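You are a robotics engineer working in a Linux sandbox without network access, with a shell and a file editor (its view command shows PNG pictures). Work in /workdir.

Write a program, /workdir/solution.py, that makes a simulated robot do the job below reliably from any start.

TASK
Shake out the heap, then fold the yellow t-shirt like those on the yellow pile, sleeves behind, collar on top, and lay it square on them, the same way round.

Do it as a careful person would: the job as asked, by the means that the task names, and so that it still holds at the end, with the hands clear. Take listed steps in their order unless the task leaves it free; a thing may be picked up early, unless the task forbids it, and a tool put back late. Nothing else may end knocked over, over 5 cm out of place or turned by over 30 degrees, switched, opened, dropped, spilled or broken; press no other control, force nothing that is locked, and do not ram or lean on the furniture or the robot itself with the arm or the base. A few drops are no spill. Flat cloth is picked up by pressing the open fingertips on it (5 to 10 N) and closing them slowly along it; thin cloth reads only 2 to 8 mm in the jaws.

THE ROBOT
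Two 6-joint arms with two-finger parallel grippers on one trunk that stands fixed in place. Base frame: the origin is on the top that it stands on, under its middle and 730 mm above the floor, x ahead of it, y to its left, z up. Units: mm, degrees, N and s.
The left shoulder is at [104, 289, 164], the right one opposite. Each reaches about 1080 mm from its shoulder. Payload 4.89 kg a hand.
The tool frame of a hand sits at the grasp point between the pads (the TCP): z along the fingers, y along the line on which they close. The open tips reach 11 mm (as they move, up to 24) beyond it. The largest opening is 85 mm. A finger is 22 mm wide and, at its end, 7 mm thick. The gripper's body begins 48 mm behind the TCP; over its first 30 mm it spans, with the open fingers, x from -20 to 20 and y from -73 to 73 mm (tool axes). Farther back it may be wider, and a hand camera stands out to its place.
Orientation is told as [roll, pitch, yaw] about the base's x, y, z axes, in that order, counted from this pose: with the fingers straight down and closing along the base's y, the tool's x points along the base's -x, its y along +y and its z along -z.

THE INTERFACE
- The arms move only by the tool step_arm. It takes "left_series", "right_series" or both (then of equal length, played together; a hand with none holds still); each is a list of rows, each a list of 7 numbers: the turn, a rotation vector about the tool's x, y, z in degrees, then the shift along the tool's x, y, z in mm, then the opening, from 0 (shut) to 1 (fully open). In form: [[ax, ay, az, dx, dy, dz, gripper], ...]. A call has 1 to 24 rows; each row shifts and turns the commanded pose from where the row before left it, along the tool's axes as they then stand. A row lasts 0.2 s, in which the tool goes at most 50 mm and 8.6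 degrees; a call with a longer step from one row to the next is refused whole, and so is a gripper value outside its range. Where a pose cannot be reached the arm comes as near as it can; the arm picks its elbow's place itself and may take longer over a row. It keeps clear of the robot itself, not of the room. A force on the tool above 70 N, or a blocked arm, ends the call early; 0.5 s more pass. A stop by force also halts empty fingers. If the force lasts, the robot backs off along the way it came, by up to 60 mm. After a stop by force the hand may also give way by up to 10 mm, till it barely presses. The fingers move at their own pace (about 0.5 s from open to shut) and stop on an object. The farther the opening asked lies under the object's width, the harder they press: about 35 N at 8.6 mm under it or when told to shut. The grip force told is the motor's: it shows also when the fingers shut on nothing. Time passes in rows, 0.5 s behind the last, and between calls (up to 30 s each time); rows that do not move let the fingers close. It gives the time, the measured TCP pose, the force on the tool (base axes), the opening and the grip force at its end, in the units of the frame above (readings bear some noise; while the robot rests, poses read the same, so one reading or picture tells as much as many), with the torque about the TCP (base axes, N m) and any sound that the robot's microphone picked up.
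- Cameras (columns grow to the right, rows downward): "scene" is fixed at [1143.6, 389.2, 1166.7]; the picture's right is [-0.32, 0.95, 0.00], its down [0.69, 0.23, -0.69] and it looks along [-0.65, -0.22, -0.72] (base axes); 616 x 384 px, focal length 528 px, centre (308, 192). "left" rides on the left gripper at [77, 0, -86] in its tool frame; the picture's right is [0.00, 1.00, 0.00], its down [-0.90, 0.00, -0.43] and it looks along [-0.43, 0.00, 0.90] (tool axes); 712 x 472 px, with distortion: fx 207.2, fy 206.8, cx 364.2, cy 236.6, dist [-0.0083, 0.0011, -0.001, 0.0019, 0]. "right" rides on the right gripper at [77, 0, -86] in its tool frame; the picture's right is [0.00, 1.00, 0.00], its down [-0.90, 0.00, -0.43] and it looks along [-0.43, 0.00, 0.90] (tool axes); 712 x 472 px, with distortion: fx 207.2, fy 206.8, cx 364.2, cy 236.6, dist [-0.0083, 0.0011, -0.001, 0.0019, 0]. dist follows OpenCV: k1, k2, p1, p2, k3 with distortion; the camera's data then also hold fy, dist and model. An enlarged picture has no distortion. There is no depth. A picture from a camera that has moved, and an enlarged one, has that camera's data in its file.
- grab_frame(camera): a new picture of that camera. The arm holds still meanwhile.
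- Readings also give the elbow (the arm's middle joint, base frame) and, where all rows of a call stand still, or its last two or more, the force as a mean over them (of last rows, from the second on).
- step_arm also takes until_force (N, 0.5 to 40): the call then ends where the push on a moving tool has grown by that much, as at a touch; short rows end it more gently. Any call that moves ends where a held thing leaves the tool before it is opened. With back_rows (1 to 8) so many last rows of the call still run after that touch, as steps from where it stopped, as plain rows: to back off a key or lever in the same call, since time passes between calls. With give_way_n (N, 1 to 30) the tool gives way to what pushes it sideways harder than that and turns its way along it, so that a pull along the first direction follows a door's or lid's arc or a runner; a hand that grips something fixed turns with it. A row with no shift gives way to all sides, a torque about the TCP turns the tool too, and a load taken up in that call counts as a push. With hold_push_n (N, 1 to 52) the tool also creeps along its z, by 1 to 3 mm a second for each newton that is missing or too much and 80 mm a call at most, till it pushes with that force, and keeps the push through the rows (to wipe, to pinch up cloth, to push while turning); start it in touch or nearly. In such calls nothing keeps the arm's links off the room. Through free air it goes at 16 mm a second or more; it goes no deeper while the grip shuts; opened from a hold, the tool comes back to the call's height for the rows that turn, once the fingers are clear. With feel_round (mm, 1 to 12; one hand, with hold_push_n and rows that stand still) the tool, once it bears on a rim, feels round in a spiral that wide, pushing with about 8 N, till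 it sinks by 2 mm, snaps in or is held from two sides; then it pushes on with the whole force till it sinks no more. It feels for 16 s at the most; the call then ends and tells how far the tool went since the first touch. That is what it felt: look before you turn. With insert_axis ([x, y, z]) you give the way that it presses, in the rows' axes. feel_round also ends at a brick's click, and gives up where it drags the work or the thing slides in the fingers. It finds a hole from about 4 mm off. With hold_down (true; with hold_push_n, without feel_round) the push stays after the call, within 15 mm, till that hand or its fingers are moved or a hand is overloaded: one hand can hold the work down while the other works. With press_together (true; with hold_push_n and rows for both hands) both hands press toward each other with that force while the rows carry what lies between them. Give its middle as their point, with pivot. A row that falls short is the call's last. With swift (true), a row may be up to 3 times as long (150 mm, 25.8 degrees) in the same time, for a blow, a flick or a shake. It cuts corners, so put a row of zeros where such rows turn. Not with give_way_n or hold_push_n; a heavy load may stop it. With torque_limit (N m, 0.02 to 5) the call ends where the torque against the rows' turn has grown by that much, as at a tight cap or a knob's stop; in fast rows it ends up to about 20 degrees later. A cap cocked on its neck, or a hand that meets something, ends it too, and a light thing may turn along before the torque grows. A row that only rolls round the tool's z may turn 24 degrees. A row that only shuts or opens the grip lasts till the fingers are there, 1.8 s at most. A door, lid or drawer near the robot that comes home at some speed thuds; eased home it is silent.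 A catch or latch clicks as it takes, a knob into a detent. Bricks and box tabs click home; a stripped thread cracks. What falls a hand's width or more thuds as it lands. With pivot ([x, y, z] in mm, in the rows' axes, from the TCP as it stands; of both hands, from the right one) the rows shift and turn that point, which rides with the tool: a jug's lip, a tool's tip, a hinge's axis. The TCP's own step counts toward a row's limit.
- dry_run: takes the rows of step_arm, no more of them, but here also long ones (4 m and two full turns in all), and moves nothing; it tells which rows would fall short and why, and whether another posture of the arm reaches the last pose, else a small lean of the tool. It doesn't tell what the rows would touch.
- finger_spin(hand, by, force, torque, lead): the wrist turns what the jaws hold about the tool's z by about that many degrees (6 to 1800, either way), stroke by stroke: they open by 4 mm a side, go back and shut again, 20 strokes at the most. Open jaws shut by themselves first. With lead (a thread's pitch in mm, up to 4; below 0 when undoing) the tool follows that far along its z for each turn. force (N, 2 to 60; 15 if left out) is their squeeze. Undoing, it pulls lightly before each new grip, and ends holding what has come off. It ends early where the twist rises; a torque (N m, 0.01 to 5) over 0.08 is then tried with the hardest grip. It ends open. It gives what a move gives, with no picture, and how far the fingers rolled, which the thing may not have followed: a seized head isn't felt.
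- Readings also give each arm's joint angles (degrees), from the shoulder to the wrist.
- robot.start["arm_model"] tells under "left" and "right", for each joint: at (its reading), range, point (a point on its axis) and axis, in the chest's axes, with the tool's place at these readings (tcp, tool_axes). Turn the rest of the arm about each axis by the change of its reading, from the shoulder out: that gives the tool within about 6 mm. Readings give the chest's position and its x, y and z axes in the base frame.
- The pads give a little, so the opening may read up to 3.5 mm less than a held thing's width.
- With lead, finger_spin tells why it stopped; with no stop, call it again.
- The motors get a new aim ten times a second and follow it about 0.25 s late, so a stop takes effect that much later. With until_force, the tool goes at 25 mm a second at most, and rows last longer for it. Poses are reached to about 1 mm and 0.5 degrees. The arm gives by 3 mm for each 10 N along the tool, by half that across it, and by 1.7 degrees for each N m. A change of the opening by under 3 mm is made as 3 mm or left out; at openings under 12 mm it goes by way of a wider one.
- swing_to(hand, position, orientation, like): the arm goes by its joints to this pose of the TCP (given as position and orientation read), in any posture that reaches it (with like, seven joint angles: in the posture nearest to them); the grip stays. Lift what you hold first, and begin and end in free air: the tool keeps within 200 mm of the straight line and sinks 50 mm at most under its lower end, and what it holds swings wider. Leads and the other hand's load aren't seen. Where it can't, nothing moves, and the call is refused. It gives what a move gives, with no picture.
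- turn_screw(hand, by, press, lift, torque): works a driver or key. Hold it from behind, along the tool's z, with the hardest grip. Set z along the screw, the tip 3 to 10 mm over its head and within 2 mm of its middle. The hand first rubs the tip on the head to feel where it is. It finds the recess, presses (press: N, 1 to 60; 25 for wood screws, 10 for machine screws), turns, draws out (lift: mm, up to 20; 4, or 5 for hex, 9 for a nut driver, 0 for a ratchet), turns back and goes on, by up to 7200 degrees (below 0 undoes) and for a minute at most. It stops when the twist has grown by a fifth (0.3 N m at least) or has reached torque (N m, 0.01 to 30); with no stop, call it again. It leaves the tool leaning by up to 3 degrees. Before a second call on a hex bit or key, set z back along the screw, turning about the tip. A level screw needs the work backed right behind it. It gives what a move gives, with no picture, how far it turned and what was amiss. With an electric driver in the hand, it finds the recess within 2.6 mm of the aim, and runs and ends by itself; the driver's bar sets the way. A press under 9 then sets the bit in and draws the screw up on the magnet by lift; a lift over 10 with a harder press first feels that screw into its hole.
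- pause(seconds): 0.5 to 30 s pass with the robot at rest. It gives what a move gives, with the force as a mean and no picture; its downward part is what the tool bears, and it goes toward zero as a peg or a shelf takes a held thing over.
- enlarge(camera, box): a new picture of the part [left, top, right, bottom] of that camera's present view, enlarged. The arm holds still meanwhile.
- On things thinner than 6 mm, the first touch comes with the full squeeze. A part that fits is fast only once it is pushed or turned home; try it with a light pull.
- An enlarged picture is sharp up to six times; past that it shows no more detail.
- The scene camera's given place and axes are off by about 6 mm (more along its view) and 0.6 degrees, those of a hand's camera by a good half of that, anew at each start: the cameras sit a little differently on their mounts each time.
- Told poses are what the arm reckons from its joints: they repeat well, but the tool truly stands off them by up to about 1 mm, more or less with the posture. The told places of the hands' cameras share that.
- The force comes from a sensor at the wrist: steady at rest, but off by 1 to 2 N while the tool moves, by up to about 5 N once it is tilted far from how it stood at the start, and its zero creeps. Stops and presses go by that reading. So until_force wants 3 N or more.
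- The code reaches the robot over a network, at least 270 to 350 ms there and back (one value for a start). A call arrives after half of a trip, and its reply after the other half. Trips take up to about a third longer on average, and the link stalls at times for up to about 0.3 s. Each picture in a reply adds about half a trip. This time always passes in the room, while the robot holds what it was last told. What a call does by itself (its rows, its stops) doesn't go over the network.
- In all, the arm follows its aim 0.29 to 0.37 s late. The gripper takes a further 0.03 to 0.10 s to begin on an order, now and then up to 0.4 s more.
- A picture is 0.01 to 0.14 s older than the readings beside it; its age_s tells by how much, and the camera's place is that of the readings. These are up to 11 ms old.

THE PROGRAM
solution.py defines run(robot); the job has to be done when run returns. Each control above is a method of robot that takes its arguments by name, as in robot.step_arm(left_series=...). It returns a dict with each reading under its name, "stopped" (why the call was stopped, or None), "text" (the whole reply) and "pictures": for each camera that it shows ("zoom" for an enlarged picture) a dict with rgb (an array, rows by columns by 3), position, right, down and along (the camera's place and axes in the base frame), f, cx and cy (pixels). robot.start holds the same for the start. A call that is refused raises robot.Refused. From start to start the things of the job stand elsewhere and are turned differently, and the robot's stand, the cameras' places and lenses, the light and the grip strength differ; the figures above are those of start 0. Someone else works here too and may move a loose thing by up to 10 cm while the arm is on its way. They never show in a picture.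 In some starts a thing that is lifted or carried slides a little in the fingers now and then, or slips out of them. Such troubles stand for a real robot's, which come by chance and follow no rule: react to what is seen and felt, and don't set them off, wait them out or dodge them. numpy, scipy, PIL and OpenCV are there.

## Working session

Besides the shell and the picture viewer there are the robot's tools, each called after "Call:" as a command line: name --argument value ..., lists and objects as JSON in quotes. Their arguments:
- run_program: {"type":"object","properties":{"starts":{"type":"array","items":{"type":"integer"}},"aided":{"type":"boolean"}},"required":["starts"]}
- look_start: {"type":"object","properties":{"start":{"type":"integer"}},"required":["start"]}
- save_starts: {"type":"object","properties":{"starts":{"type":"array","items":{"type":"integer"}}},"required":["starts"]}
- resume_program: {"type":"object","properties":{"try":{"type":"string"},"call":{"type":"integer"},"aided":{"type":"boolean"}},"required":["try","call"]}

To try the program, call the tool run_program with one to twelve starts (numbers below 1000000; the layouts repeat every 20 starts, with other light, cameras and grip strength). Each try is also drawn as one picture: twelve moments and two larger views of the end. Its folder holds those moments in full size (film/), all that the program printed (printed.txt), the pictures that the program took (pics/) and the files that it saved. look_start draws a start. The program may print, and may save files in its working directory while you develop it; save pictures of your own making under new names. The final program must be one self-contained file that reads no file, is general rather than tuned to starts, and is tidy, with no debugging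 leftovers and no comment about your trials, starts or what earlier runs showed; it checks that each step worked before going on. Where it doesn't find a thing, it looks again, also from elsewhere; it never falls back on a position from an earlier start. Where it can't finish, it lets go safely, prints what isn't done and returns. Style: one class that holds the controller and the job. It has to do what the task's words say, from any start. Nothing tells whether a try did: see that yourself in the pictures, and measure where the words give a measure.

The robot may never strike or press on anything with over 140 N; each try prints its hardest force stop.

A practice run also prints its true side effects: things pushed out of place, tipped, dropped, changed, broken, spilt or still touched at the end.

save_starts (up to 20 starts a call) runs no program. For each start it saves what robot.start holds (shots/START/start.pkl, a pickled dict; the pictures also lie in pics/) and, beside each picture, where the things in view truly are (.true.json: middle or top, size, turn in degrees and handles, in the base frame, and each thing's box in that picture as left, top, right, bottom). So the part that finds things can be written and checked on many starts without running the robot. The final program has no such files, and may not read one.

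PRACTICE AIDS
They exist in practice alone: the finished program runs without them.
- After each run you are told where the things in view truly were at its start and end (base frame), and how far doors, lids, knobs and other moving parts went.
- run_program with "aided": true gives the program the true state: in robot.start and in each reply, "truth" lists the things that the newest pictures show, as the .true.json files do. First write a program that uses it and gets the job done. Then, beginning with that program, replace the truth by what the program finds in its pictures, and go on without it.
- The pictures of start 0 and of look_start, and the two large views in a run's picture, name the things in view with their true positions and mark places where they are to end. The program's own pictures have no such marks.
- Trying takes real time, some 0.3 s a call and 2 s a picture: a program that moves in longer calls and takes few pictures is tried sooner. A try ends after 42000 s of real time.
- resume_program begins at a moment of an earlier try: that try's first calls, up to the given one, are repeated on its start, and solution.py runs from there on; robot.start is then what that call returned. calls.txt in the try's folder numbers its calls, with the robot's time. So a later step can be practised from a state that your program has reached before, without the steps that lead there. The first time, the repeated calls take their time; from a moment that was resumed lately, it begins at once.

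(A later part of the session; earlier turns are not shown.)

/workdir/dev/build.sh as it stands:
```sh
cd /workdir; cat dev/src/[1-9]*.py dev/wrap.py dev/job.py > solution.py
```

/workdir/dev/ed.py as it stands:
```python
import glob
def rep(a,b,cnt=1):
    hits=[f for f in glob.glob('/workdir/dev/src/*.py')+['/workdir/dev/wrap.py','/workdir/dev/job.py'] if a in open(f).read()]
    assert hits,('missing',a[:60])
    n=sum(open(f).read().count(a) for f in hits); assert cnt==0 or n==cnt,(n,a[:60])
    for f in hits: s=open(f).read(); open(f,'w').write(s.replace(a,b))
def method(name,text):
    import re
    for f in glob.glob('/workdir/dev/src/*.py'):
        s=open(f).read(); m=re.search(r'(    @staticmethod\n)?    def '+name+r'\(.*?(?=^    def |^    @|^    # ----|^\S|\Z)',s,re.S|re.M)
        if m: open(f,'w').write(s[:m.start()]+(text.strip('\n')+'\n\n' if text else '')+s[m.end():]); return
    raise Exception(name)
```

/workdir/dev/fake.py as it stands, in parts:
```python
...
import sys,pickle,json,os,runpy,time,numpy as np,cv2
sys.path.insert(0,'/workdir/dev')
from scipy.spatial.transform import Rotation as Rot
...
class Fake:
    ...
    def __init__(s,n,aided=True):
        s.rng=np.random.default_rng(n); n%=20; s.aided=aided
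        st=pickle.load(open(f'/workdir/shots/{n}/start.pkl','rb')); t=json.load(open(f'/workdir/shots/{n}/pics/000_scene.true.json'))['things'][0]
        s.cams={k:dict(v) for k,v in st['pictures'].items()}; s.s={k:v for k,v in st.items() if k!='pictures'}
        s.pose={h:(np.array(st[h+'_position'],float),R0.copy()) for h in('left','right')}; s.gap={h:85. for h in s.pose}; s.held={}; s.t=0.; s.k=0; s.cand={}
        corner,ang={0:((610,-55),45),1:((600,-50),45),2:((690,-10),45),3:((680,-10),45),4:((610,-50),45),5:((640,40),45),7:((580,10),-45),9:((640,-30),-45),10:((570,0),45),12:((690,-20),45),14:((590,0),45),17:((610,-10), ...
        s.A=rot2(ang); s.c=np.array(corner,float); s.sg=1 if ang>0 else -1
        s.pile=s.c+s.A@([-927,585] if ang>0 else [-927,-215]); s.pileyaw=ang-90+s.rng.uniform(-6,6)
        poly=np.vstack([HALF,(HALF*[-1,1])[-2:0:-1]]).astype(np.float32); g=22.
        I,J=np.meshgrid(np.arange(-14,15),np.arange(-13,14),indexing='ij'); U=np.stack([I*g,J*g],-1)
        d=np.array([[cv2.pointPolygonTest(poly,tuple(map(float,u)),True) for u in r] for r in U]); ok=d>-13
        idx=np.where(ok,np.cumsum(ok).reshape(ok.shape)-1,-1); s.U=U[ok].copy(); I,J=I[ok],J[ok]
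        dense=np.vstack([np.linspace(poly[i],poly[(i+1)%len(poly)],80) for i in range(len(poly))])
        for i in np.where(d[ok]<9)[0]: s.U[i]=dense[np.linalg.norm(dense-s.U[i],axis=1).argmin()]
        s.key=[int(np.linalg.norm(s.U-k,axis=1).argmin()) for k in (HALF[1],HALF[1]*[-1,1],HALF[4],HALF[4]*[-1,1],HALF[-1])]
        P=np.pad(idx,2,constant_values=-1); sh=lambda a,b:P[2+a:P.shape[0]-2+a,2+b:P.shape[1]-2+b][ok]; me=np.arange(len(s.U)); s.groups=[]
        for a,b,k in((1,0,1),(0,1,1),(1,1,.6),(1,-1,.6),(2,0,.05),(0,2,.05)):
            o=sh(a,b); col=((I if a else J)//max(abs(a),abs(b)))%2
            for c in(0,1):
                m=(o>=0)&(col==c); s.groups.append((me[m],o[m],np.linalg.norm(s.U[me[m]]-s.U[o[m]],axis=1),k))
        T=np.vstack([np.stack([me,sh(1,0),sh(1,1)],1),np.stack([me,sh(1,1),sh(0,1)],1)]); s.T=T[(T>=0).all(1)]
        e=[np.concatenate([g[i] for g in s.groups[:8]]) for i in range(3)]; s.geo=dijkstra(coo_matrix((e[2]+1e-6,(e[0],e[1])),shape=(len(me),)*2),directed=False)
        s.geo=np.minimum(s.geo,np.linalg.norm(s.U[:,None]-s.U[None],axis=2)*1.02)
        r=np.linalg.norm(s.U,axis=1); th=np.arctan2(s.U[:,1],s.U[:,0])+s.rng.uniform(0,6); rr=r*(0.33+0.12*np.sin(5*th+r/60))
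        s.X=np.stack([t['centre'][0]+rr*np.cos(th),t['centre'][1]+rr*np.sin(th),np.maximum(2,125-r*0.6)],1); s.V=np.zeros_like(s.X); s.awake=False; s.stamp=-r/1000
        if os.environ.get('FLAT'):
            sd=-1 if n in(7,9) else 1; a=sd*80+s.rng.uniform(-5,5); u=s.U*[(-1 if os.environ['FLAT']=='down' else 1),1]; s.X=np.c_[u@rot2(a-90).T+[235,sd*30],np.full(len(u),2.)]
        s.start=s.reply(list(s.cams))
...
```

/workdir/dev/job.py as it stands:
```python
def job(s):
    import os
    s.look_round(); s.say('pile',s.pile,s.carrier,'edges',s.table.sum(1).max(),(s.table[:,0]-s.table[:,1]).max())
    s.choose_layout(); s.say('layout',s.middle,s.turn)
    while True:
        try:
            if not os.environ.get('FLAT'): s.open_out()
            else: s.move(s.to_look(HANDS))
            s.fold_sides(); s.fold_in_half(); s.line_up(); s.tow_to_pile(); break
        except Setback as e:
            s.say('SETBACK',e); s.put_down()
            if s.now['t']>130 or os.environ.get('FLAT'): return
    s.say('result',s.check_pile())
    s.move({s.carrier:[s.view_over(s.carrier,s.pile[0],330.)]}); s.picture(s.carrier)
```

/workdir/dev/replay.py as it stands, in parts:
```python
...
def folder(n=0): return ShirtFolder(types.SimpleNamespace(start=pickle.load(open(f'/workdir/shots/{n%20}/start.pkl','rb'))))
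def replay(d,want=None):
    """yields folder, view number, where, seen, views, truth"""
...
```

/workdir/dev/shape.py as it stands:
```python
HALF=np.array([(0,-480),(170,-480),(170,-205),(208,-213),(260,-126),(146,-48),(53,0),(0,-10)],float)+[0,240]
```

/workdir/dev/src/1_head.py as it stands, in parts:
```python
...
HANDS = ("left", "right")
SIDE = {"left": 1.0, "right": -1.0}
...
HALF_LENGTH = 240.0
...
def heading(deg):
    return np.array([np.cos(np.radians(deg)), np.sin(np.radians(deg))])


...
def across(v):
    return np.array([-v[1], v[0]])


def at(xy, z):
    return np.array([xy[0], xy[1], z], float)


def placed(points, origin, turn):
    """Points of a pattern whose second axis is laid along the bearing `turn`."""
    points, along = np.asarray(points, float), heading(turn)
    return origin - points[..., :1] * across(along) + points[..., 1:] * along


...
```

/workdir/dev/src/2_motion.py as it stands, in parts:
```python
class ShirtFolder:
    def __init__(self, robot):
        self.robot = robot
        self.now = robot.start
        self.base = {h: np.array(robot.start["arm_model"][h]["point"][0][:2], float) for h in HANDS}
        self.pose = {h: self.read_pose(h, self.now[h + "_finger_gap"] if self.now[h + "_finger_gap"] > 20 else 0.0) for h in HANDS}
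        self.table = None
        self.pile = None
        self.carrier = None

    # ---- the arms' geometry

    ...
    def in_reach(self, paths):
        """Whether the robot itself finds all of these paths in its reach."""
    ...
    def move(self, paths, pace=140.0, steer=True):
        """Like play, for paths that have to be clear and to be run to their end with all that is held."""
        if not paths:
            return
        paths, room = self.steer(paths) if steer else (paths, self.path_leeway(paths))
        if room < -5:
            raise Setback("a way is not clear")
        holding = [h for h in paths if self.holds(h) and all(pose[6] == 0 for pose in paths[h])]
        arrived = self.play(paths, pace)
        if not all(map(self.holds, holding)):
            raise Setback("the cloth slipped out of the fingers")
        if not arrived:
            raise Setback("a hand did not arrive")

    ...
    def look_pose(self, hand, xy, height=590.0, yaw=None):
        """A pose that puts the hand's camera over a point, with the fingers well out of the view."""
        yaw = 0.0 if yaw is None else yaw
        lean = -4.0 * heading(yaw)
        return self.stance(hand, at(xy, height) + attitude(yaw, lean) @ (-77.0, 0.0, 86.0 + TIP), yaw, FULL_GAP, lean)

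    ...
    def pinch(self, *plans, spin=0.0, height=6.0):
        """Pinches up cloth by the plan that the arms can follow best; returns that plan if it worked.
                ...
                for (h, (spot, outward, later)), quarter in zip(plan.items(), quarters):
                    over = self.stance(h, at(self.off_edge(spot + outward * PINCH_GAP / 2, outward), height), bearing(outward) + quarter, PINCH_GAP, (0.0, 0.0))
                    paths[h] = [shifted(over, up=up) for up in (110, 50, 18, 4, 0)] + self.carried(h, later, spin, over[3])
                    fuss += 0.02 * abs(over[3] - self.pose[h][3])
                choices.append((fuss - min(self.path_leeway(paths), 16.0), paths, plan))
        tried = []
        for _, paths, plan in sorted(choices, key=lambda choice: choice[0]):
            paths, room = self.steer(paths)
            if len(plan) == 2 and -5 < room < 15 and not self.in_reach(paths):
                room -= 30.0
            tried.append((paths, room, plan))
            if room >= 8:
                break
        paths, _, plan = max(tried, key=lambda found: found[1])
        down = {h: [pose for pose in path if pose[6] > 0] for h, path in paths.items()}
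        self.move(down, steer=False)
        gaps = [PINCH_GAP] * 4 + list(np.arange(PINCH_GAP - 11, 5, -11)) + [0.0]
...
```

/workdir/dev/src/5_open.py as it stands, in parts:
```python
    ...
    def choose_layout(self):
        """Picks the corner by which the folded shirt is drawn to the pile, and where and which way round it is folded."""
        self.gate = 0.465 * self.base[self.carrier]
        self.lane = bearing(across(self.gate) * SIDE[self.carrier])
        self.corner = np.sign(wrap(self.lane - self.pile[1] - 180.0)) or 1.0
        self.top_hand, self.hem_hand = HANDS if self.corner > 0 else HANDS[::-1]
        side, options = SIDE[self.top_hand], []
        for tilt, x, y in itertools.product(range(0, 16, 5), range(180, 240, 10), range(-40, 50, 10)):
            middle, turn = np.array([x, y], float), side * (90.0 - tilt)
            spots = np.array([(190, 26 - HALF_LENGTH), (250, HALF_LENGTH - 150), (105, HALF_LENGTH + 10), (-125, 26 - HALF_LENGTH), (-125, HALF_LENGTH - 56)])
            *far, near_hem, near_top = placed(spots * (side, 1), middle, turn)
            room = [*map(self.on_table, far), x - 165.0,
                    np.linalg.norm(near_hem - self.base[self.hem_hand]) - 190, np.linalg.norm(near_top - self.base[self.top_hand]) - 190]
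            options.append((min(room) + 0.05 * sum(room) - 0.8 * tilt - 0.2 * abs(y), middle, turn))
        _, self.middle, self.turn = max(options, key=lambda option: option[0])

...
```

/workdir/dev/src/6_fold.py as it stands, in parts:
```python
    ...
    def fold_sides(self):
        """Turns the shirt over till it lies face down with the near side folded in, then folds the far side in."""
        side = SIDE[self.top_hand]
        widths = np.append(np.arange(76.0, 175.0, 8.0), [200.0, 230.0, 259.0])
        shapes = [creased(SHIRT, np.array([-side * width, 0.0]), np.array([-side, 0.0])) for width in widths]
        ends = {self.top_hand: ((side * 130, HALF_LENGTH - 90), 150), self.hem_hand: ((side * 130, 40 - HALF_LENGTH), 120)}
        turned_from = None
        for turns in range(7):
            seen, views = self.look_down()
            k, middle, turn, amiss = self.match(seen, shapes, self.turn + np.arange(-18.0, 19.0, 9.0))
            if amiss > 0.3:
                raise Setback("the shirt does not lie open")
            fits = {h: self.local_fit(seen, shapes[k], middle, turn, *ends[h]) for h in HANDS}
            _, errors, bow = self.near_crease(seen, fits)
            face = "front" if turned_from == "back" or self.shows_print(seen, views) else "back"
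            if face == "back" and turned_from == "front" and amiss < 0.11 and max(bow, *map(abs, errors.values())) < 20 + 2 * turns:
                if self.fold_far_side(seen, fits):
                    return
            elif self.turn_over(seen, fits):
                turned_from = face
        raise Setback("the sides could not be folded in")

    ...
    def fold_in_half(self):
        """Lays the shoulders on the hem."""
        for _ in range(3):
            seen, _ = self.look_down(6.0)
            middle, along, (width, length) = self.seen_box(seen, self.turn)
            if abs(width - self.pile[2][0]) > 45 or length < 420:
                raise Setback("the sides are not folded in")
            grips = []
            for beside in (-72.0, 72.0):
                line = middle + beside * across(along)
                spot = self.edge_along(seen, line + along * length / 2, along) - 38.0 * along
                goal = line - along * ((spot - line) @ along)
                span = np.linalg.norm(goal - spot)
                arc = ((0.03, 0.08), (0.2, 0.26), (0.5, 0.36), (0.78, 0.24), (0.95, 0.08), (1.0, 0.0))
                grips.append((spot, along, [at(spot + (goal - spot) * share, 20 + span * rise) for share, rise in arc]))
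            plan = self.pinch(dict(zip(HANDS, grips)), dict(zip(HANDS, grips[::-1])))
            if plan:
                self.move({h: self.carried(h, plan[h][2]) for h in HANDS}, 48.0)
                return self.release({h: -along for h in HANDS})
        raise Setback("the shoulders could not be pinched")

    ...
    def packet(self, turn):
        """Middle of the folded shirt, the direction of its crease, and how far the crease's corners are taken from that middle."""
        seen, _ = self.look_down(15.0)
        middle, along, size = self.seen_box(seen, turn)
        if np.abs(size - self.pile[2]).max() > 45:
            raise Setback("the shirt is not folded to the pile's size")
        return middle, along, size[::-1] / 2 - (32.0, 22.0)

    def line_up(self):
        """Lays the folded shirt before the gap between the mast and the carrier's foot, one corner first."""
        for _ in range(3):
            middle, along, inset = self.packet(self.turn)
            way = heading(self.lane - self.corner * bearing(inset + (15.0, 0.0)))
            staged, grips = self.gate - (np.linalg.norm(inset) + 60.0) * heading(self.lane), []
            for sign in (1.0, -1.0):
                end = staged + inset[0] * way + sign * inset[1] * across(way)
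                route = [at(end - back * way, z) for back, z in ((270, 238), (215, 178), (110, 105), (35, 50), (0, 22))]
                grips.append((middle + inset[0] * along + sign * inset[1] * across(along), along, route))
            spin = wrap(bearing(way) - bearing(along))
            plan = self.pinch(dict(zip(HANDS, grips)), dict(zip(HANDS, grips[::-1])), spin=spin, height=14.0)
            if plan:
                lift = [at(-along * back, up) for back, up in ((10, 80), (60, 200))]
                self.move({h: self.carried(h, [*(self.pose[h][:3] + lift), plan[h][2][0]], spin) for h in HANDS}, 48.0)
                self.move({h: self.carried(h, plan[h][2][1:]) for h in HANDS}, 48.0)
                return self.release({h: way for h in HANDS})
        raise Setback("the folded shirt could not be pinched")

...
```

View /workdir/pics/a.png

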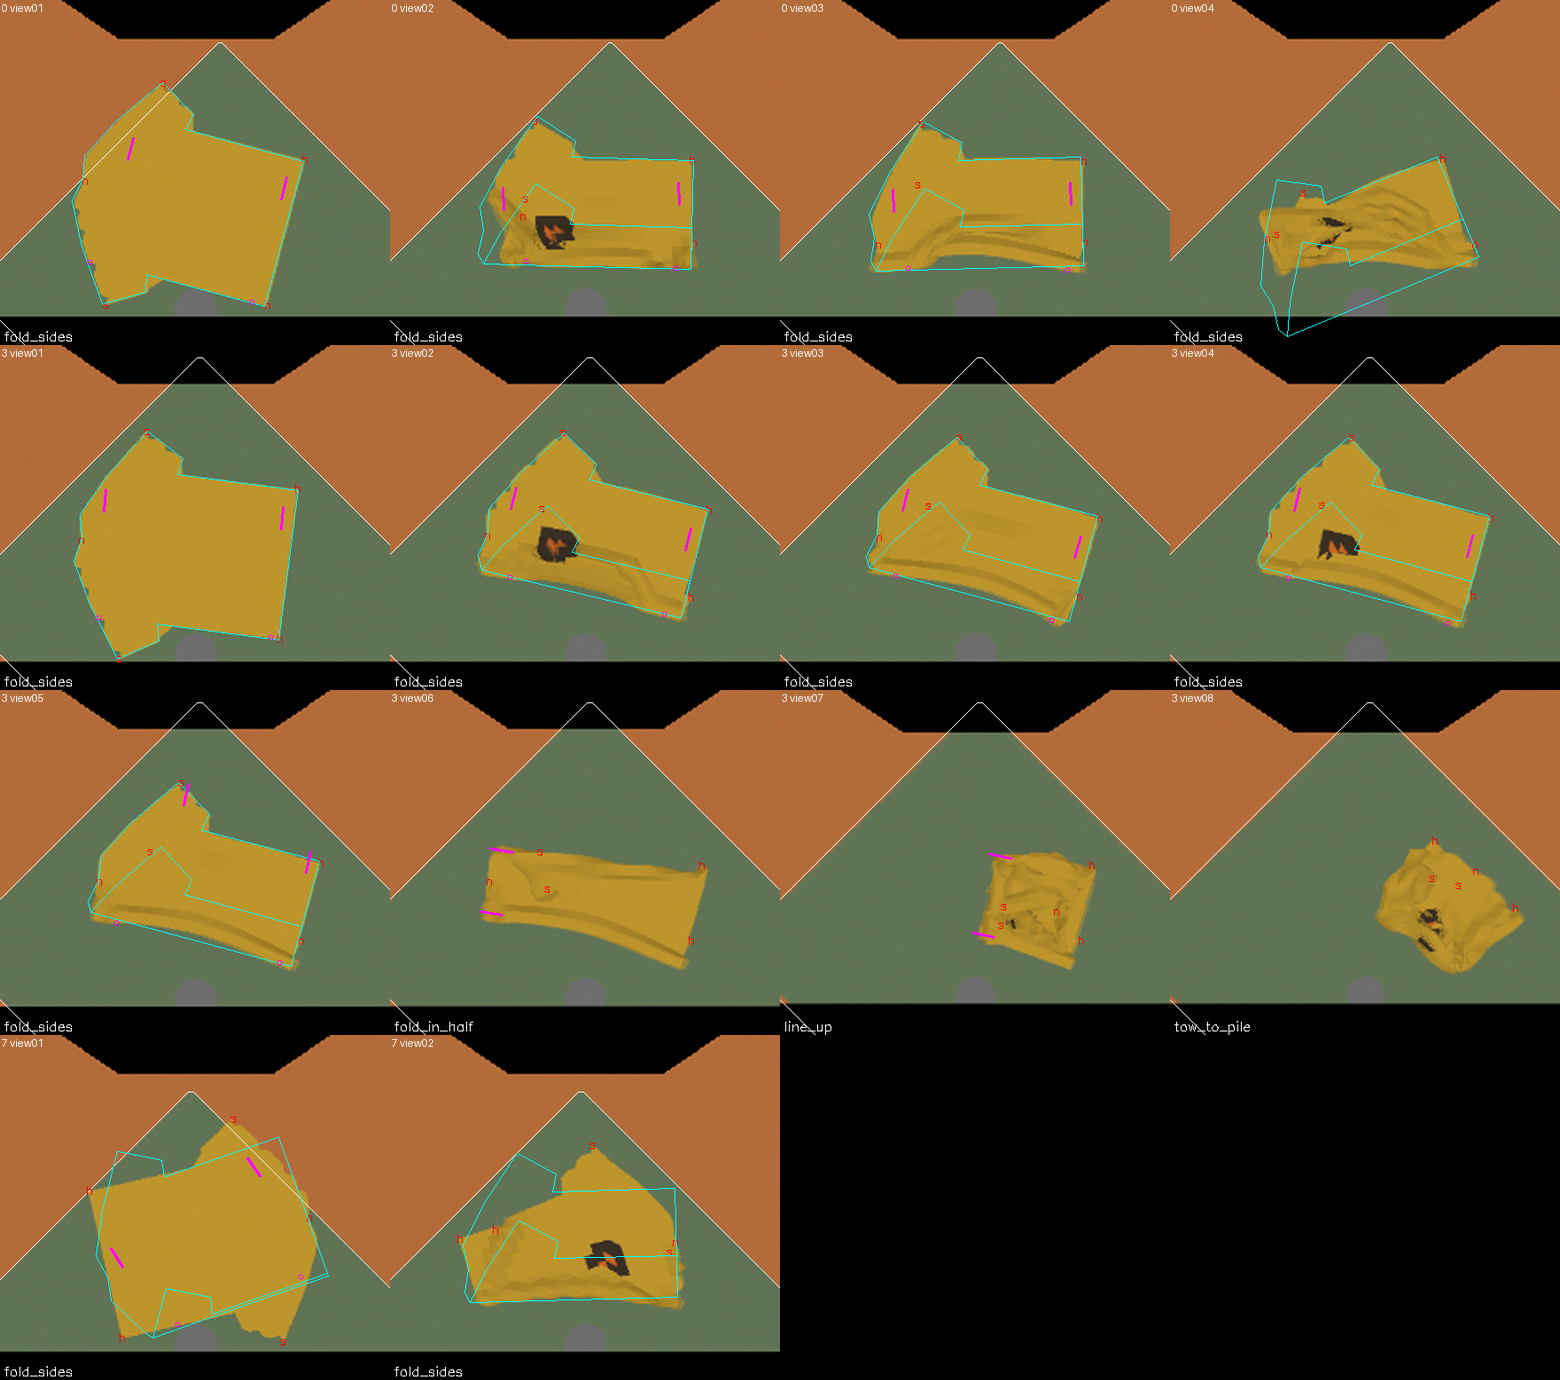

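```bash
cd /workdir/dev; cat > /tmp/e3.py <<'EOF'
import sys; sys.path.insert(0,'/workdir/dev')
from ed import *
rep("        self.carrier = None\n","        self.carrier = None\n        self.lenience = 1.0\n")
rep("amiss < 0.11 and max(bow, *map(abs, errors.values())) < 20 + 2 * turns:","max(180 * amiss, bow, *map(abs, errors.values())) < self.lenience * (20 + 2 * turns):")
rep("if abs(width - self.pile[2][0]) > 45 or","if abs(width - self.pile[2][0]) > 45 * self.lenience or")
rep("if np.abs(size - self.pile[2]).max() > 45:","if np.abs(size - self.pile[2]).max() > 45 * self.lenience:")
rep("    import os\n","    import os\n    s.lenience=float(os.environ.get('LEN',1))\n")
EOF
python3 /tmp/e3.py; sed -i 's/sd=-1 if n in(7,9) else 1; a=sd\*80/sd=1; a=sd*85/; s/\[235,sd\*30\]/[235,-20]/' fake.py; sh build.sh; (LEN=2.5 FLAT=up python3 fake.py 0 1 2 3 5 7 2>&1 | cut -c1-900) & (LEN=2.5 FLAT=up python3 fake.py 8 9 10 12 14 17 2>&1 | cut -c1-900); wait; grep -h "SETBACK\|result" /tmp/fake/{0,1,2,3,5,7,8,9,10,12,14,17}/log.txt
```

```text
8 sim 99s real 13s box [-123. -139.] [134. 134.] ['path fold_in_half (2.42,both arms,{l:[115,-244,102,-10,-26,-12,50] r:[258,-263,98,170,-30,-3,50]}) 0.0s', 'path tow_to_pile (4,right joints,{l:[430,420,330,-10,0,0,85] r:[58,-200,32,229,-8,-9,50]}) 0.1s']
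9 sim 103s real 14s box [-126. -104.] [125. 230.] ['path fold_in_half (-20,both arms,{l:[267,228,24,-177,-36,-2,50] r:[123,228,24,3,-24,-1,50]}) 0.2s', 'path fold_in_half (-6,left arm,{l:[123,228,24,3,-36,-2,50] r:[267,228,24,183,-36,-2,50]}) 0.2s', 'path fold_in_half (-34,left arm,{l:[123,228,40,3,-6,0,50] r:[267,228,40,3,-30,-2,50]}) 0.2s', 'path fold_in_half (-20,both arms,{l:[267,228,24,3,-36,-2,50] r:[123,228,24,3,-24,-1,50]}) 0.2s', 'path fold_in_half (2.89,both arms,{l:[267,228,56,-177,-24,-1,50] r:[123,228,56,183,-12,-1,50]}) 0.2s', 'path fold_in_half (2.16,left arm,{l:[123,228,86,-177,0,0,50] r:[267,228,86,183,-30,-2,50]}) 0.2s', 'path fold_in_half (-14,both arms,{l:[123,228,24,-177,-12,-1,50] r:[267,228,24,3,-36,-2,50]}) 0.2s', 'path fold_in_half (-14,both arms,{l:[267,228,24,3,-36,-2,50] r:[123,228,24,183,-12,-1,50]}) 0.2s', 'path line_up (-26,both arms,{l:[146,318,65,-135,-13
10 sim 49s real 8s box [141. 408.] [587. 856.] ['path fold_in_half (-40,left arm,{l:[103,227,40,2,-6,0,50] r:[247,237,40,2,-30,-1,50]}) 0.2s', 'path fold_in_half (-25,both arms,{l:[103,227,6,-178,-24,-1,50] r:[247,237,6,2,-36,-1,50]}) 0.2s', 'path fold_in_half (-41,left arm,{l:[103,227,40,2,-12,0,50] r:[247,237,40,182,-30,-1,50]}) 0.2s', 'path fold_in_half (-37,both arms,{l:[247,237,24,2,-36,-1,50] r:[103,227,24,2,-24,-1,50]}) 0.2s', 'path fold_in_half (-6,left arm,{l:[103,227,56,-178,0,0,50] r:[247,237,56,182,-24,-1,50]}) 0.2s', 'path fold_in_half (-18,both arms,{l:[247,237,56,-178,-36,-1,50] r:[103,227,56,2,-36,-1,50]}) 0.2s', 'path fold_in_half (-19,both arms,{l:[247,237,24,2,-36,-1,50] r:[103,227,24,182,-12,0,50]}) 0.2s', 'path fold_in_half (-7,both arms,{l:[247,237,116,-178,-36,-1,50] r:[103,227,116,182,-24,-1,50]}) 0.2s']
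12 sim 99s real 13s box [ -97. -108.] [122. 200.] ['path fold_in_half (-19,both arms,{l:[105,-226,21,-12,-35,7,50] r:[245,-258,25,168,-35,-2,50]}) 0.0s', 'path fold_in_half (5,both arms,{l:[110,-203,21,-12,-35,7,50] r:[250,-235,25,168,-47,0,50]}) 0.0s', 'path line_up (-12,left mast,{l:[112,-46,40,61,-17,-21,50] r:[43,-171,42,61,7,-6,50]}) 0.0s', 'path tow_to_pile (-9,right joints,{l:[430,420,330,-10,0,0,85] r:[62,-188,124,237,-20,-30,50]}) 0.1s']
14 sim 49s real 9s box [111. 402.] [565. 858.] ['path fold_in_half (-36,left arm,{l:[105,227,24,3,0,0,50] r:[248,245,24,3,-24,-1,50]}) 0.2s', 'path fold_in_half (-40,left arm,{l:[105,227,40,3,-12,-1,50] r:[248,245,40,183,-30,-2,50]}) 0.2s', 'path fold_in_half (-36,both arms,{l:[248,245,24,3,-24,-1,50] r:[105,227,24,3,-24,-1,50]}) 0.2s', 'path fold_in_half (-24,both arms,{l:[105,227,10,-177,-24,-1,50] r:[248,245,10,3,-36,-2,50]}) 0.2s', 'path fold_in_half (-5,left arm,{l:[105,227,56,-177,0,0,50] r:[248,245,56,183,-24,-1,50]}) 0.2s', 'path fold_in_half (-16,both arms,{l:[248,245,24,-177,-36,-2,50] r:[105,227,24,3,-36,-2,50]}) 0.2s', 'path fold_in_half (-22,both arms,{l:[248,245,24,3,-36,-2,50] r:[105,227,24,183,-12,-1,50]}) 0.2s', 'path fold_in_half (-9,both arms,{l:[248,245,116,-177,-36,-2,50] r:[105,227,116,183,-24,-1,50]}) 0.2s']
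17 sim 101s real 15s box [-141. -146.] [136. 167.] ['path fold_in_half (-20,both arms,{l:[260,224,24,-175,-36,-3,50] r:[115,228,24,5,-36,-3,50]}) 0.2s', 'path fold_in_half (-37,left arm,{l:[115,228,40,5,-12,-1,50] r:[260,224,40,185,-30,-3,50]}) 0.2s', 'path fold_in_half (-26,both arms,{l:[260,224,24,5,-36,-3,50] r:[115,228,24,5,-24,-2,50]}) 0.2s', 'path fold_in_half (-36,left arm,{l:[115,228,40,5,-6,-1,50] r:[260,224,40,5,-30,-3,50]}) 0.2s', 'path fold_in_half (-21,both arms,{l:[115,228,10,-175,-24,-2,50] r:[260,224,10,5,-36,-3,50]}) 0.2s', 'path fold_in_half (-12,both arms,{l:[260,224,116,5,-36,-3,50] r:[115,228,116,185,-12,-1,50]}) 0.2s', 'path fold_in_half (4,both arms,{l:[260,224,116,-175,-36,-3,50] r:[115,228,116,185,-24,-2,50]}) 0.2s', 'path fold_in_half (-2.04,left arm,{l:[115,228,56,-175,0,0,50] r:[260,224,56,185,-24,-2,50]}) 0.2s', 'path tow_to_pile (-0.74,right joints,{l:[430,4
0 sim 100s real 14s box [-130. -117.] [118. 176.] ['path fold_in_half (-18,both arms,{l:[251,219,24,-177,-36,-2,50] r:[107,216,24,3,-36,-2,50]}) 0.2s', 'path fold_in_half (-20,both arms,{l:[251,219,24,3,-36,-2,50] r:[107,216,24,3,-24,-1,50]}) 0.2s', 'path fold_in_half (-15,both arms,{l:[251,219,24,3,-36,-2,50] r:[107,216,24,183,-12,-1,50]}) 0.2s', 'path fold_in_half (2.26,both arms,{l:[251,219,56,-177,-36,-2,50] r:[107,216,56,183,-24,-1,50]}) 0.2s', 'path fold_in_half (-19,left arm,{l:[107,216,10,3,-24,-1,50] r:[251,219,10,3,-36,-2,50]}) 0.2s', 'path fold_in_half (-15,both arms,{l:[107,216,10,-177,-12,-1,50] r:[251,219,10,3,-36,-2,50]}) 0.2s', 'path fold_in_half (-6,left arm,{l:[107,216,24,3,-36,-2,50] r:[251,219,24,183,-36,-2,50]}) 0.2s', 'path fold_in_half (2.26,both arms,{l:[107,216,10,-177,-24,-1,50] r:[251,219,10,183,-36,-2,50]}) 0.2s']
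1 sim 99s real 14s box [-120. -129.] [120. 200.] ['path fold_in_half (-18,both arms,{l:[252,215,24,1,-36,-1,50] r:[108,217,24,1,-24,0,50]}) 0.2s', 'path fold_in_half (-18,both arms,{l:[252,215,24,-179,-36,-1,50] r:[108,217,24,1,-24,0,50]}) 0.2s', 'path fold_in_half (-15,both arms,{l:[252,215,56,1,-36,-1,50] r:[108,217,56,181,-12,0,50]}) 0.2s', 'path fold_in_half (-22,left arm,{l:[108,217,40,1,-6,0,50] r:[252,215,40,1,-30,-1,50]}) 0.2s', 'path fold_in_half (2.28,both arms,{l:[252,215,56,-179,-24,0,50] r:[108,217,56,181,-12,0,50]}) 0.2s', 'path fold_in_half (-15,both arms,{l:[108,217,10,-179,-12,0,50] r:[252,215,10,1,-36,-1,50]}) 0.2s', 'path fold_in_half (-2.89,left arm,{l:[108,217,24,1,-36,-1,50] r:[252,215,24,181,-36,-1,50]}) 0.2s', 'path fold_in_half (2.26,both arms,{l:[108,217,10,-179,-24,0,50] r:[252,215,10,181,-36,-1,50]}) 0.2s', 'path line_up (-1.15,left mast,{l:[118,-48,25,60,-26,
2 sim 98s real 13s box [-115. -133.] [143. 127.] ['path fold_in_half (3,both arms,{l:[117,-243,102,-10,-26,-12,50] r:[259,-268,99,170,-31,-3,50]}) 0.0s', 'path tow_to_pile (-4,right joints,{l:[430,420,330,-10,0,0,85] r:[61,-182,124,235,0,0,50]}) 0.1s']
3 sim 100s real 13s box [-111. -127.] [179. 216.] ['path fold_in_half (4,both arms,{l:[118,-244,102,-10,-38,-10,50] r:[260,-269,98,170,-43,-1,50]}) 0.0s']
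5 sim 99s real 14s box [-129. -102.] [142. 140.] ['path fold_in_half (-27,left arm,{l:[114,232,76,3,-16,-1,50] r:[258,240,76,183,-32,-2,50]}) 0.2s', 'path fold_in_half (-19,both arms,{l:[258,240,24,-177,-36,-2,50] r:[114,232,24,3,-36,-2,50]}) 0.2s', 'path fold_in_half (-33,both arms,{l:[258,240,24,3,-36,-2,50] r:[114,232,24,3,-24,-1,50]}) 0.2s', 'path fold_in_half (-43,left arm,{l:[114,232,40,3,-6,0,50] r:[258,240,40,3,-30,-2,50]}) 0.2s', 'path fold_in_half (-26,both arms,{l:[114,232,6,-177,-24,-1,50] r:[258,240,6,3,-36,-2,50]}) 0.2s', 'path fold_in_half (-15,both arms,{l:[258,240,116,3,-36,-2,50] r:[114,232,116,183,-12,-1,50]}) 0.2s', 'path fold_in_half (-7,left arm,{l:[114,232,86,-177,0,0,50] r:[258,240,86,183,-30,-2,50]}) 0.2s', 'path fold_in_half (-1.64,both arms,{l:[258,240,116,-177,-36,-2,50] r:[114,232,116,183,-24,-1,50]}) 0.2s', 'path line_up (-2.50,left mast,{l:[116,-47,25,61,-2
7 sim 105s real 15s box [-123. -151.] [131. 232.] ['path fold_in_half (-35,both arms,{l:[246,239,24,2,-24,-1,50] r:[102,224,24,2,-24,-1,50]}) 0.2s', 'path fold_in_half (-32,left arm,{l:[102,224,24,2,0,0,50] r:[246,239,24,2,-24,-1,50]}) 0.2s', 'path fold_in_half (-16,both arms,{l:[246,239,56,-178,-36,-1,50] r:[102,224,56,2,-36,-1,50]}) 0.2s', 'path fold_in_half (-19,both arms,{l:[246,239,24,2,-36,-1,50] r:[102,224,24,182,-12,0,50]}) 0.2s', 'path fold_in_half (-24,both arms,{l:[102,224,6,-178,-24,-1,50] r:[246,239,6,2,-36,-1,50]}) 0.2s', 'path fold_in_half (-37,left arm,{l:[102,224,40,2,-12,0,50] r:[246,239,40,182,-30,-1,50]}) 0.2s', 'path fold_in_half (-6,both arms,{l:[246,239,116,-178,-36,-1,50] r:[102,224,116,182,-24,-1,50]}) 0.2s', 'path fold_in_half (-2.22,left arm,{l:[102,224,56,-178,0,0,50] r:[246,239,56,182,-24,-1,50]}) 0.2s', 'path line_up (5,right mast,{l:[260,5,64,-178,-24,-1,50
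result None
result None
result None
result ([-362,-250],42,[247,264])
result None
result None
result None
result None
SETBACK a way is not clear
result None
SETBACK a way is not clear
result ([-467,-256],52,[244,256])
```

```bash
cd /workdir/dev; cat > /tmp/t.py <<'EOF'
exec(open('/workdir/dev/replay.py').read())
F=folder(0); F.top_hand,F.hem_hand='left','right'; F.table=np.array([(2000,0),(0,-2000),(-2000,0),(0,2000.)])
F.pose={h:F.look_pose(h,(290,SIDE[h]*190.)) for h in HANDS}
F.in_reach=lambda p:True
class Done(Exception): pass
def mv(p,**k): raise Done
F.move=mv
st=F.steer; rooms=[]
def steer(p): r=st(p); rooms.append(r[1]); return r
F.steer=steer
for turn in (90,85,80,75):
  print('turn',turn)
  for x in (180,195,210,225):
    row=[]
    for y in (-40,-20,0,20):
        middle,along=np.array([x,y],float),heading(turn); grips=[]
        for b in (-72.,72.):
            line=middle+b*across(along); spot=line+along*191; goal=line-along*191; span=382
            grips.append((spot,along,[at(spot+(goal-spot)*s,20+span*r) for s,r in ((0.03,0.08),(0.2,0.26),(0.5,0.36),(0.78,0.24),(0.95,0.08),(1.0,0.0))]))
        rooms.clear()
        try: F.pinch(dict(zip(HANDS,grips)),dict(zip(HANDS,grips[::-1])))
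        except Done: pass
        row.append(f'{max(rooms):4.0f} ({np.linalg.norm(grips[1][0]+25*along-F.base["left"]):.0f},{np.linalg.norm(grips[1][2][-1][:2]-F.base["right"]):.0f})')
    print(x,*row)
EOF
python3 /tmp/t.py; grep -h "^pile" /workdir/runs/*/log.txt | grep edges | sort | uniq | awk '{print $2,$3,$5,$6}' | sort | uniq | head -40
```

```text
turn 90
180   11 (249,195)   11 (229,214)    4 (210,234)   -3 (190,254)
195   14 (252,199)   10 (233,218)   10 (214,238)    2 (194,257)
210   20 (256,204)   10 (237,223)   15 (218,242)   13 (200,261)
225   14 (261,211)   19 (243,229)   13 (224,247)   16 (206,266)
turn 85
180   13 (248,199)    9 (229,218)   16 (210,238)    9 (191,258)
195   19 (252,201)    9 (233,221)   17 (215,241)   11 (197,260)
210   17 (258,205)   17 (239,225)   16 (221,244)   19 (203,263)
225   14 (264,210)   17 (246,229)   22 (228,248)   10 (211,267)
turn 80
180   18 (250,205)   11 (232,225)   10 (213,245)   17 (195,265)
195   15 (256,207)   16 (238,227)   20 (220,246)   20 (202,266)
210   12 (262,210)   14 (244,229)   17 (227,249)   16 (210,268)
225   18 (269,213)   19 (252,233)   17 (235,252)   11 (219,271)
turn 75
180   16 (256,214)   15 (238,234)   14 (220,254)   11 (203,274)
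195   13 (262,215)   19 (245,235)   10 (228,255)   11 (211,275)
210   19 (270,216)   17 (253,236)   15 (236,256)   11 (220,276)
225   17 (278,219)   14 (261,239)   16 (245,258)   17 (230,278)
([-335,-177],-41,[201,226]) right 776 672
([-336,-176],-41,[200,225]) right 776 672
([-336,-177],-41,[201,226]) right 776 672
([-381,-147],-51,[198,222]) right 772 608
([-381,-147],-53,[198,222]) right 772 608
([-382,-147],-51,[198,223]) right 772 608
([-419,-183],-45,[196,223]) right 704 608
([-419,-183],-45,[196,223]) right 704 612
([-441,-290],-32,[206,232]) right 584 692
([-455,-294],-44,[203,227]) right 568 676
([-455,-295],-46,[202,228]) right 568 676
([-456,-294],-45,[202,226]) right 568 676
([-456,-294],-45,[202,226]) right 572 676
([-456,-296],-45,[199,223]) right 564 664
([-456,-296],-45,[199,223]) right 564 668
([-456,-297],-44,[203,225]) right 560 676
([-456,-298],-45,[202,226]) right 560 676
```

```bash
cd /workdir/dev; cat > /tmp/e4.py <<'EOF'
import sys; sys.path.insert(0,'/workdir/dev')
from ed import *
rep("""            spots = np.array([(190, 26 - HALF_LENGTH), (250, HALF_LENGTH - 150), (105, HALF_LENGTH + 10), (-125, 26 - HALF_LENGTH), (-125, HALF_LENGTH - 56)])
            *far, near_hem, near_top = placed(spots * (side, 1), middle, turn)
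            room = [*map(self.on_table, far), x - 165.0,
                    np.linalg.norm(near_hem - self.base[self.hem_hand]) - 190, np.linalg.norm(near_top - self.base[self.top_hand]) - 190]
            options.append((min(room) + 0.05 * sum(room) - 0.8 * tilt - 0.2 * abs(y), middle, turn))
""","""            spots = np.array([(190, 50 - HALF_LENGTH), (255, HALF_LENGTH - 175), (105, HALF_LENGTH), (-72, 49 - HALF_LENGTH), (-72, HALF_LENGTH - 24)])
            *far, near_hem, near_top = placed(spots * (side, 1), middle, turn)
            room = [*map(self.on_table, far), x - 165.0,
                    np.linalg.norm(near_hem - self.base[self.hem_hand]) - 195, np.linalg.norm(near_top - self.base[self.top_hand]) - 208]
            options.append((min(room) + 0.05 * sum(room) - 0.5 * tilt, middle, turn))
""")
rep("itertools.product(range(0, 16, 5), range(180, 240, 10), range(-40, 50, 10))","itertools.product(range(0, 16, 5), range(180, 240, 5), range(-30, 35, 5))")
rep("""            if len(plan) == 2 and -5 < room < 15 and not self.in_reach(paths):""","""            if -12 < room < 15 and not self.in_reach(paths):""")
rep("""        if room < -5:
            raise Setback""","""        if room < -12:
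            raise Setback""")
EOF
python3 /tmp/e4.py; cat > /tmp/t.py <<'EOF'
exec(open('/workdir/dev/replay.py').read())
F=folder(0); F.pile=(np.array([-455.,-295]),-46.,np.array([202.,226])); F.carrier='right'
for a,b in ((776,672),(772,608),(704,608),(584,692),(560,670),(550,650),(590,590),(570,570),(690,690),(588,568),(680,600)):
    c=np.array([(a+b)/2,(a-b)/2]); F.table=np.array([c,c+(-900,-900),c+(-1800,0),c+(-900,900)]); F.choose_layout(); print(a,b,F.middle,F.turn)
EOF
python3 /tmp/t.py; sh build.sh; (LEN=2.5 FLAT=up python3 fake.py 0 2 5 7 2>&1 | cut -c1-60) & (LEN=2.5 FLAT=up python3 fake.py 9 10 12 14 2>&1 | cut -c1-60); wait; for n in 0 2 5 7 9 10 12 14; do echo == $n; grep -h "SETBACK\|CRASH\|path [^f]" /tmp/fake/$n/log.txt | cut -c1-130; grep "path fold" /tmp/fake/$n/log.txt | tail -1| cut -c1-130; done
```

```text
776 672 [235.  -5.] 75.0
772 608 [185. -15.] 90.0
704 608 [185. -15.] 90.0
584 692 [215. -20.] 90.0
560 670 [200. -20.] 90.0
550 650 [190. -20.] 90.0
590 590 [190.  -5.] 75.0
570 570 [180.  -5.] 75.0
690 690 [235. -10.] 75.0
588 568 [180.   0.] 75.0
680 600 [180. -15.] 90.0
9 sim 101s real 13s box [-103. -132.] [132. 206.] ['path fol
10 sim 103s real 13s box [-110. -127.] [113. 197.] ['path fo
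12 sim 98s real 11s box [ -99. -173.] [127. 196.] []
14 sim 102s real 15s box [-127. -120.] [158. 185.] ['path fo
0 sim 101s real 13s box [-98. -95.] [184. 198.] ['path line_
2 sim 98s real 12s box [ -93. -137.] [124. 224.] []
5 sim 103s real 13s box [-141. -134.] [146. 122.] ['path fol
7 sim 107s real 15s box [-122. -128.] [107. 172.] ['path fol
== 0
   path line_up (-15,left mast,{l:[107,-52,40,62,-18,-20,50] r:[43,-171,41,62,7,-6,50]}) 0.0s
== 2
== 5
   path fold_in_half (5,right joints,{l:[146,-270,50,-175,-12,-1,50] r:[290,-257,51,185,-31,-5,50]}) 0.0s
== 7
   path line_up (0.39,right mast,{l:[264,-31,64,-190,-35,6,50] r:[99,-2,64,170,-24,4,50]}) 0.2s
   path line_up (0.39,right mast,{l:[264,-31,64,-10,-35,6,50] r:[99,-2,64,-10,-24,4,50]}) 0.2s
   path line_up (5,right mast,{l:[264,-31,64,-190,-35,6,50] r:[99,-2,64,-10,-35,6,50]}) 0.2s
   path line_up (-5,right mast,{l:[264,-31,64,-10,-35,6,50] r:[99,-2,64,170,-12,2,50]}) 0.2s
   path line_up (0.39,left mast,{l:[99,-2,64,-10,-24,4,50] r:[264,-31,64,-10,-35,6,50]}) 0.2s
   path line_up (5,left mast,{l:[99,-2,64,-10,-35,6,50] r:[264,-31,64,170,-35,6,50]}) 0.2s
   path line_up (-5,left mast,{l:[99,-2,64,-190,-12,2,50] r:[264,-31,64,-10,-35,6,50]}) 0.2s
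   path line_up (0.39,left mast,{l:[99,-2,64,-190,-24,4,50] r:[264,-31,64,170,-35,6,50]}) 0.2s
   path line_up (-41,both arms,{l:[190,312,29,-140,-14,7,50] r:[63,204,29,40,-10,12,50]}) 0.0s
   path line_up (-19,both arms,{l:[195,306,58,-140,-1,19,50] r:[68,198,59,40,-10,12,50]}) 0.0s
   path fold_in_half (0.29,both arms,{l:[72,-208,50,-11,-24,5,50] r:[214,-231,62,-11,-39,-22,50]}) 0.0s
== 9
   path line_up (-35,both arms,{l:[194,332,69,38,-10,47,50] r:[52,221,52,38,0,0,50]}) 0.0s
   path line_up (-5,both arms,{l:[211,310,69,38,-10,47,50] r:[69,199,52,38,0,0,50]}) 0.0s
   path fold_in_half (-6,both arms,{l:[108,-259,57,-9,-38,-10,50] r:[250,-284,55,171,-33,-5,50]}) 0.0s
== 10
   path line_up (5,right mast,{l:[296,-38,64,-190,-35,6,50] r:[98,-4,64,-10,-35,6,50]}) 0.2s
   path line_up (5,right mast,{l:[296,-38,64,-190,-35,6,50] r:[98,-4,64,170,-35,6,50]}) 0.2s
   path line_up (-0.02,right mast,{l:[296,-38,64,-10,-24,4,50] r:[98,-4,64,-10,-24,4,50]}) 0.2s
   path line_up (-0.02,right mast,{l:[296,-38,64,-10,-35,6,50] r:[98,-4,64,170,-24,4,50]}) 0.2s
   path line_up (-0.02,left mast,{l:[98,-4,64,-10,-24,4,50] r:[296,-38,64,-10,-24,4,50]}) 0.2s
   path line_up (-84,both arms,{l:[98,-205,31,47,-32,-18,0] r:[226,-50,31,227,14,-6,0]}) 0.2s
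   path line_up (-0.02,left mast,{l:[98,-4,64,-190,-24,4,50] r:[296,-38,64,-10,-35,6,50]}) 0.2s
   path line_up (-84,both arms,{l:[98,-205,31,-133,-32,-18,0] r:[226,-50,31,227,14,-6,0]}) 0.2s
   path fold_in_half (-9,both arms,{l:[77,-234,102,-11,-42,-8,50] r:[220,-253,100,169,-36,-5,50]}) 0.0s
== 12
== 14
   path line_up (-4,right mast,{l:[263,-39,64,-13,-35,8,50] r:[106,-3,64,167,0,0,50]}) 0.2s
   path line_up (-66,both arms,{l:[285,-323,198,10,1,-20,0] r:[373,-187,198,190,4,-20,0]}) 0.3s
   path line_up (-4,left mast,{l:[106,-3,64,-193,0,0,50] r:[263,-39,64,-13,-35,8,50]}) 0.3s
   path line_up (-69,both arms,{l:[285,-323,198,-170,-4,-21,0] r:[373,-187,198,190,-3,-16,0]}) 0.2s
   path line_up (-16,left mast,{l:[130,-31,64,57,9,-44,50] r:[42,-166,57,57,-3,-26,50]}) 0.0s
   path line_up (-9,left mast,{l:[153,-46,64,57,9,-44,50] r:[66,-181,57,57,-3,-26,50]}) 0.0s
   path tow_to_pile (-10,right joints,{l:[430,420,330,-10,0,0,85] r:[73,-191,64,235,-21,-29,50]}) 0.2s
   path fold_in_half (-5,both arms,{l:[69,-197,56,-13,-31,-8,50] r:[208,-238,56,-13,-41,-7,50]}) 0.0s
```

```bash
cd /workdir/dev; cat > /tmp/e5.py <<'EOF'
import sys; sys.path.insert(0,'/workdir/dev')
from ed import *
rep("options.append((min(room) + 0.05 * sum(room) - 0.5 * tilt, middle, turn))","options.append((min(*room, 18.0) + 0.05 * sum(room) - 0.6 * tilt, middle, turn))")
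rep("(np.linalg.norm(inset) + 60.0) * heading(self.lane)","(np.linalg.norm(inset) + 70.0) * heading(self.lane)")
EOF
python3 /tmp/e5.py; python3 /tmp/t.py; sh build.sh; (python3 fake.py 0 2>&1 | cut -c1-300) & (python3 fake.py 7 2>&1 | cut -c1-300); wait; grep -v "^\[" /tmp/fake/0/log.txt | cut -c1-150 | head -40
```

```text
776 672 [190. -15.] 90.0
772 608 [185. -15.] 90.0
704 608 [185. -15.] 90.0
584 692 [185. -20.] 90.0
560 670 [185. -20.] 90.0
550 650 [185. -20.] 90.0
590 590 [185.  -5.] 75.0
570 570 [180.  -5.] 75.0
690 690 [185. -20.] 90.0
588 568 [180.   0.] 75.0
680 600 [180. -15.] 90.0
7 sim 167s real 22s box [-71. 657.] [133. 881.] []
0 sim 180s real 24s box [203. 651.] [407. 855.] []
    truth [[440,131,2],[446,-18,2],[285,158,2],[293,-67,2],[240,47,2]] open 0 top 125
pile ([-459,-297],-45,[205,226]) right edges 552 664
layout [185,-20] 90
    view 1 shake_heap
    truth [[249,89,2],[264,32,2],[313,31,2],[311,-19,2],[356,-83,22]] open 0 top 54
    view 2 pinch_end
    truth [[308,267,270],[304,282,18],[277,65,2],[379,-103,2],[326,-75,5]] open 0 top 290
    view 3 pinch_end
    truth [[247,131,2],[243,-87,2],[337,58,21],[307,-268,271],[310,-215,29]] open 0 top 285
    view 4 pinch_end
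    width 464
    truth [[205,262,2],[349,46,2],[502,85,-1],[212,-220,90],[427,-165,2]] open 0 top 105
    view 5 lay_doubled
    match (4,[168,-275],76,0.18)
    width 286
    truth [[318,135,2],[286,-81,2],[244,82,2],[307,-268,271],[286,-171,41]] open 0 top 285
    view 6 pinch_end
    width 464
    truth [[185,284,6],[385,37,2],[443,99,2],[212,-219,90],[411,-164,2]] open 0 top 105
    view 7 lay_doubled
    match (5,[182,-299],84,0.16)
    width 301
    truth [[231,137,2],[291,-60,2],[315,82,2],[307,-268,270],[313,-181,38]] open 0 top 285
    view 8 pinch_end
    width 464
    truth [[192,273,2],[380,40,2],[443,101,43],[212,-220,90],[392,-151,2]] open 0 top 104
    view 9 lay_doubled
    match (5,[194,-299],92,0.20)
    truth [[280,88,2],[270,-92,2],[317,301,229],[303,-35,2],[341,239,66]] open 0 top 282
    view 10 pinch_end
    width 433
    truth [[408,-39,2],[207,-211,93],[206,281,4],[459,-85,2],[373,182,10]] open 0 top 114
    view 11 lay_doubled
    match (5,[147,-215],82,0.06)
    width 318
SETBACK the shirt did not open
```

```bash
cd /workdir/dev; cat > /tmp/e5.py <<'EOF'
import sys; sys.path.insert(0,'/workdir/dev')
from ed import *
rep("min(*room, 18.0) + 0.05 * sum(room) - 0.6 * tilt","min(*room, 18.0) + 0.05 * np.minimum(room, 40.0).sum() - 0.6 * tilt")
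EOF
python3 /tmp/e5.py; python3 /tmp/t.py; sh build.sh; python3 -m pyflakes ../solution.py 2>/dev/null | head
```

```text
776 672 [225. -10.] 90.0
772 608 [185. -15.] 90.0
704 608 [185. -15.] 90.0
584 692 [215. -30.] 90.0
560 670 [205. -25.] 90.0
550 650 [195. -25.] 90.0
590 590 [180. -10.] 90.0
570 570 [180.  -5.] 75.0
690 690 [235. -20.] 90.0
588 568 [180.   0.] 75.0
680 600 [180. -15.] 90.0
```

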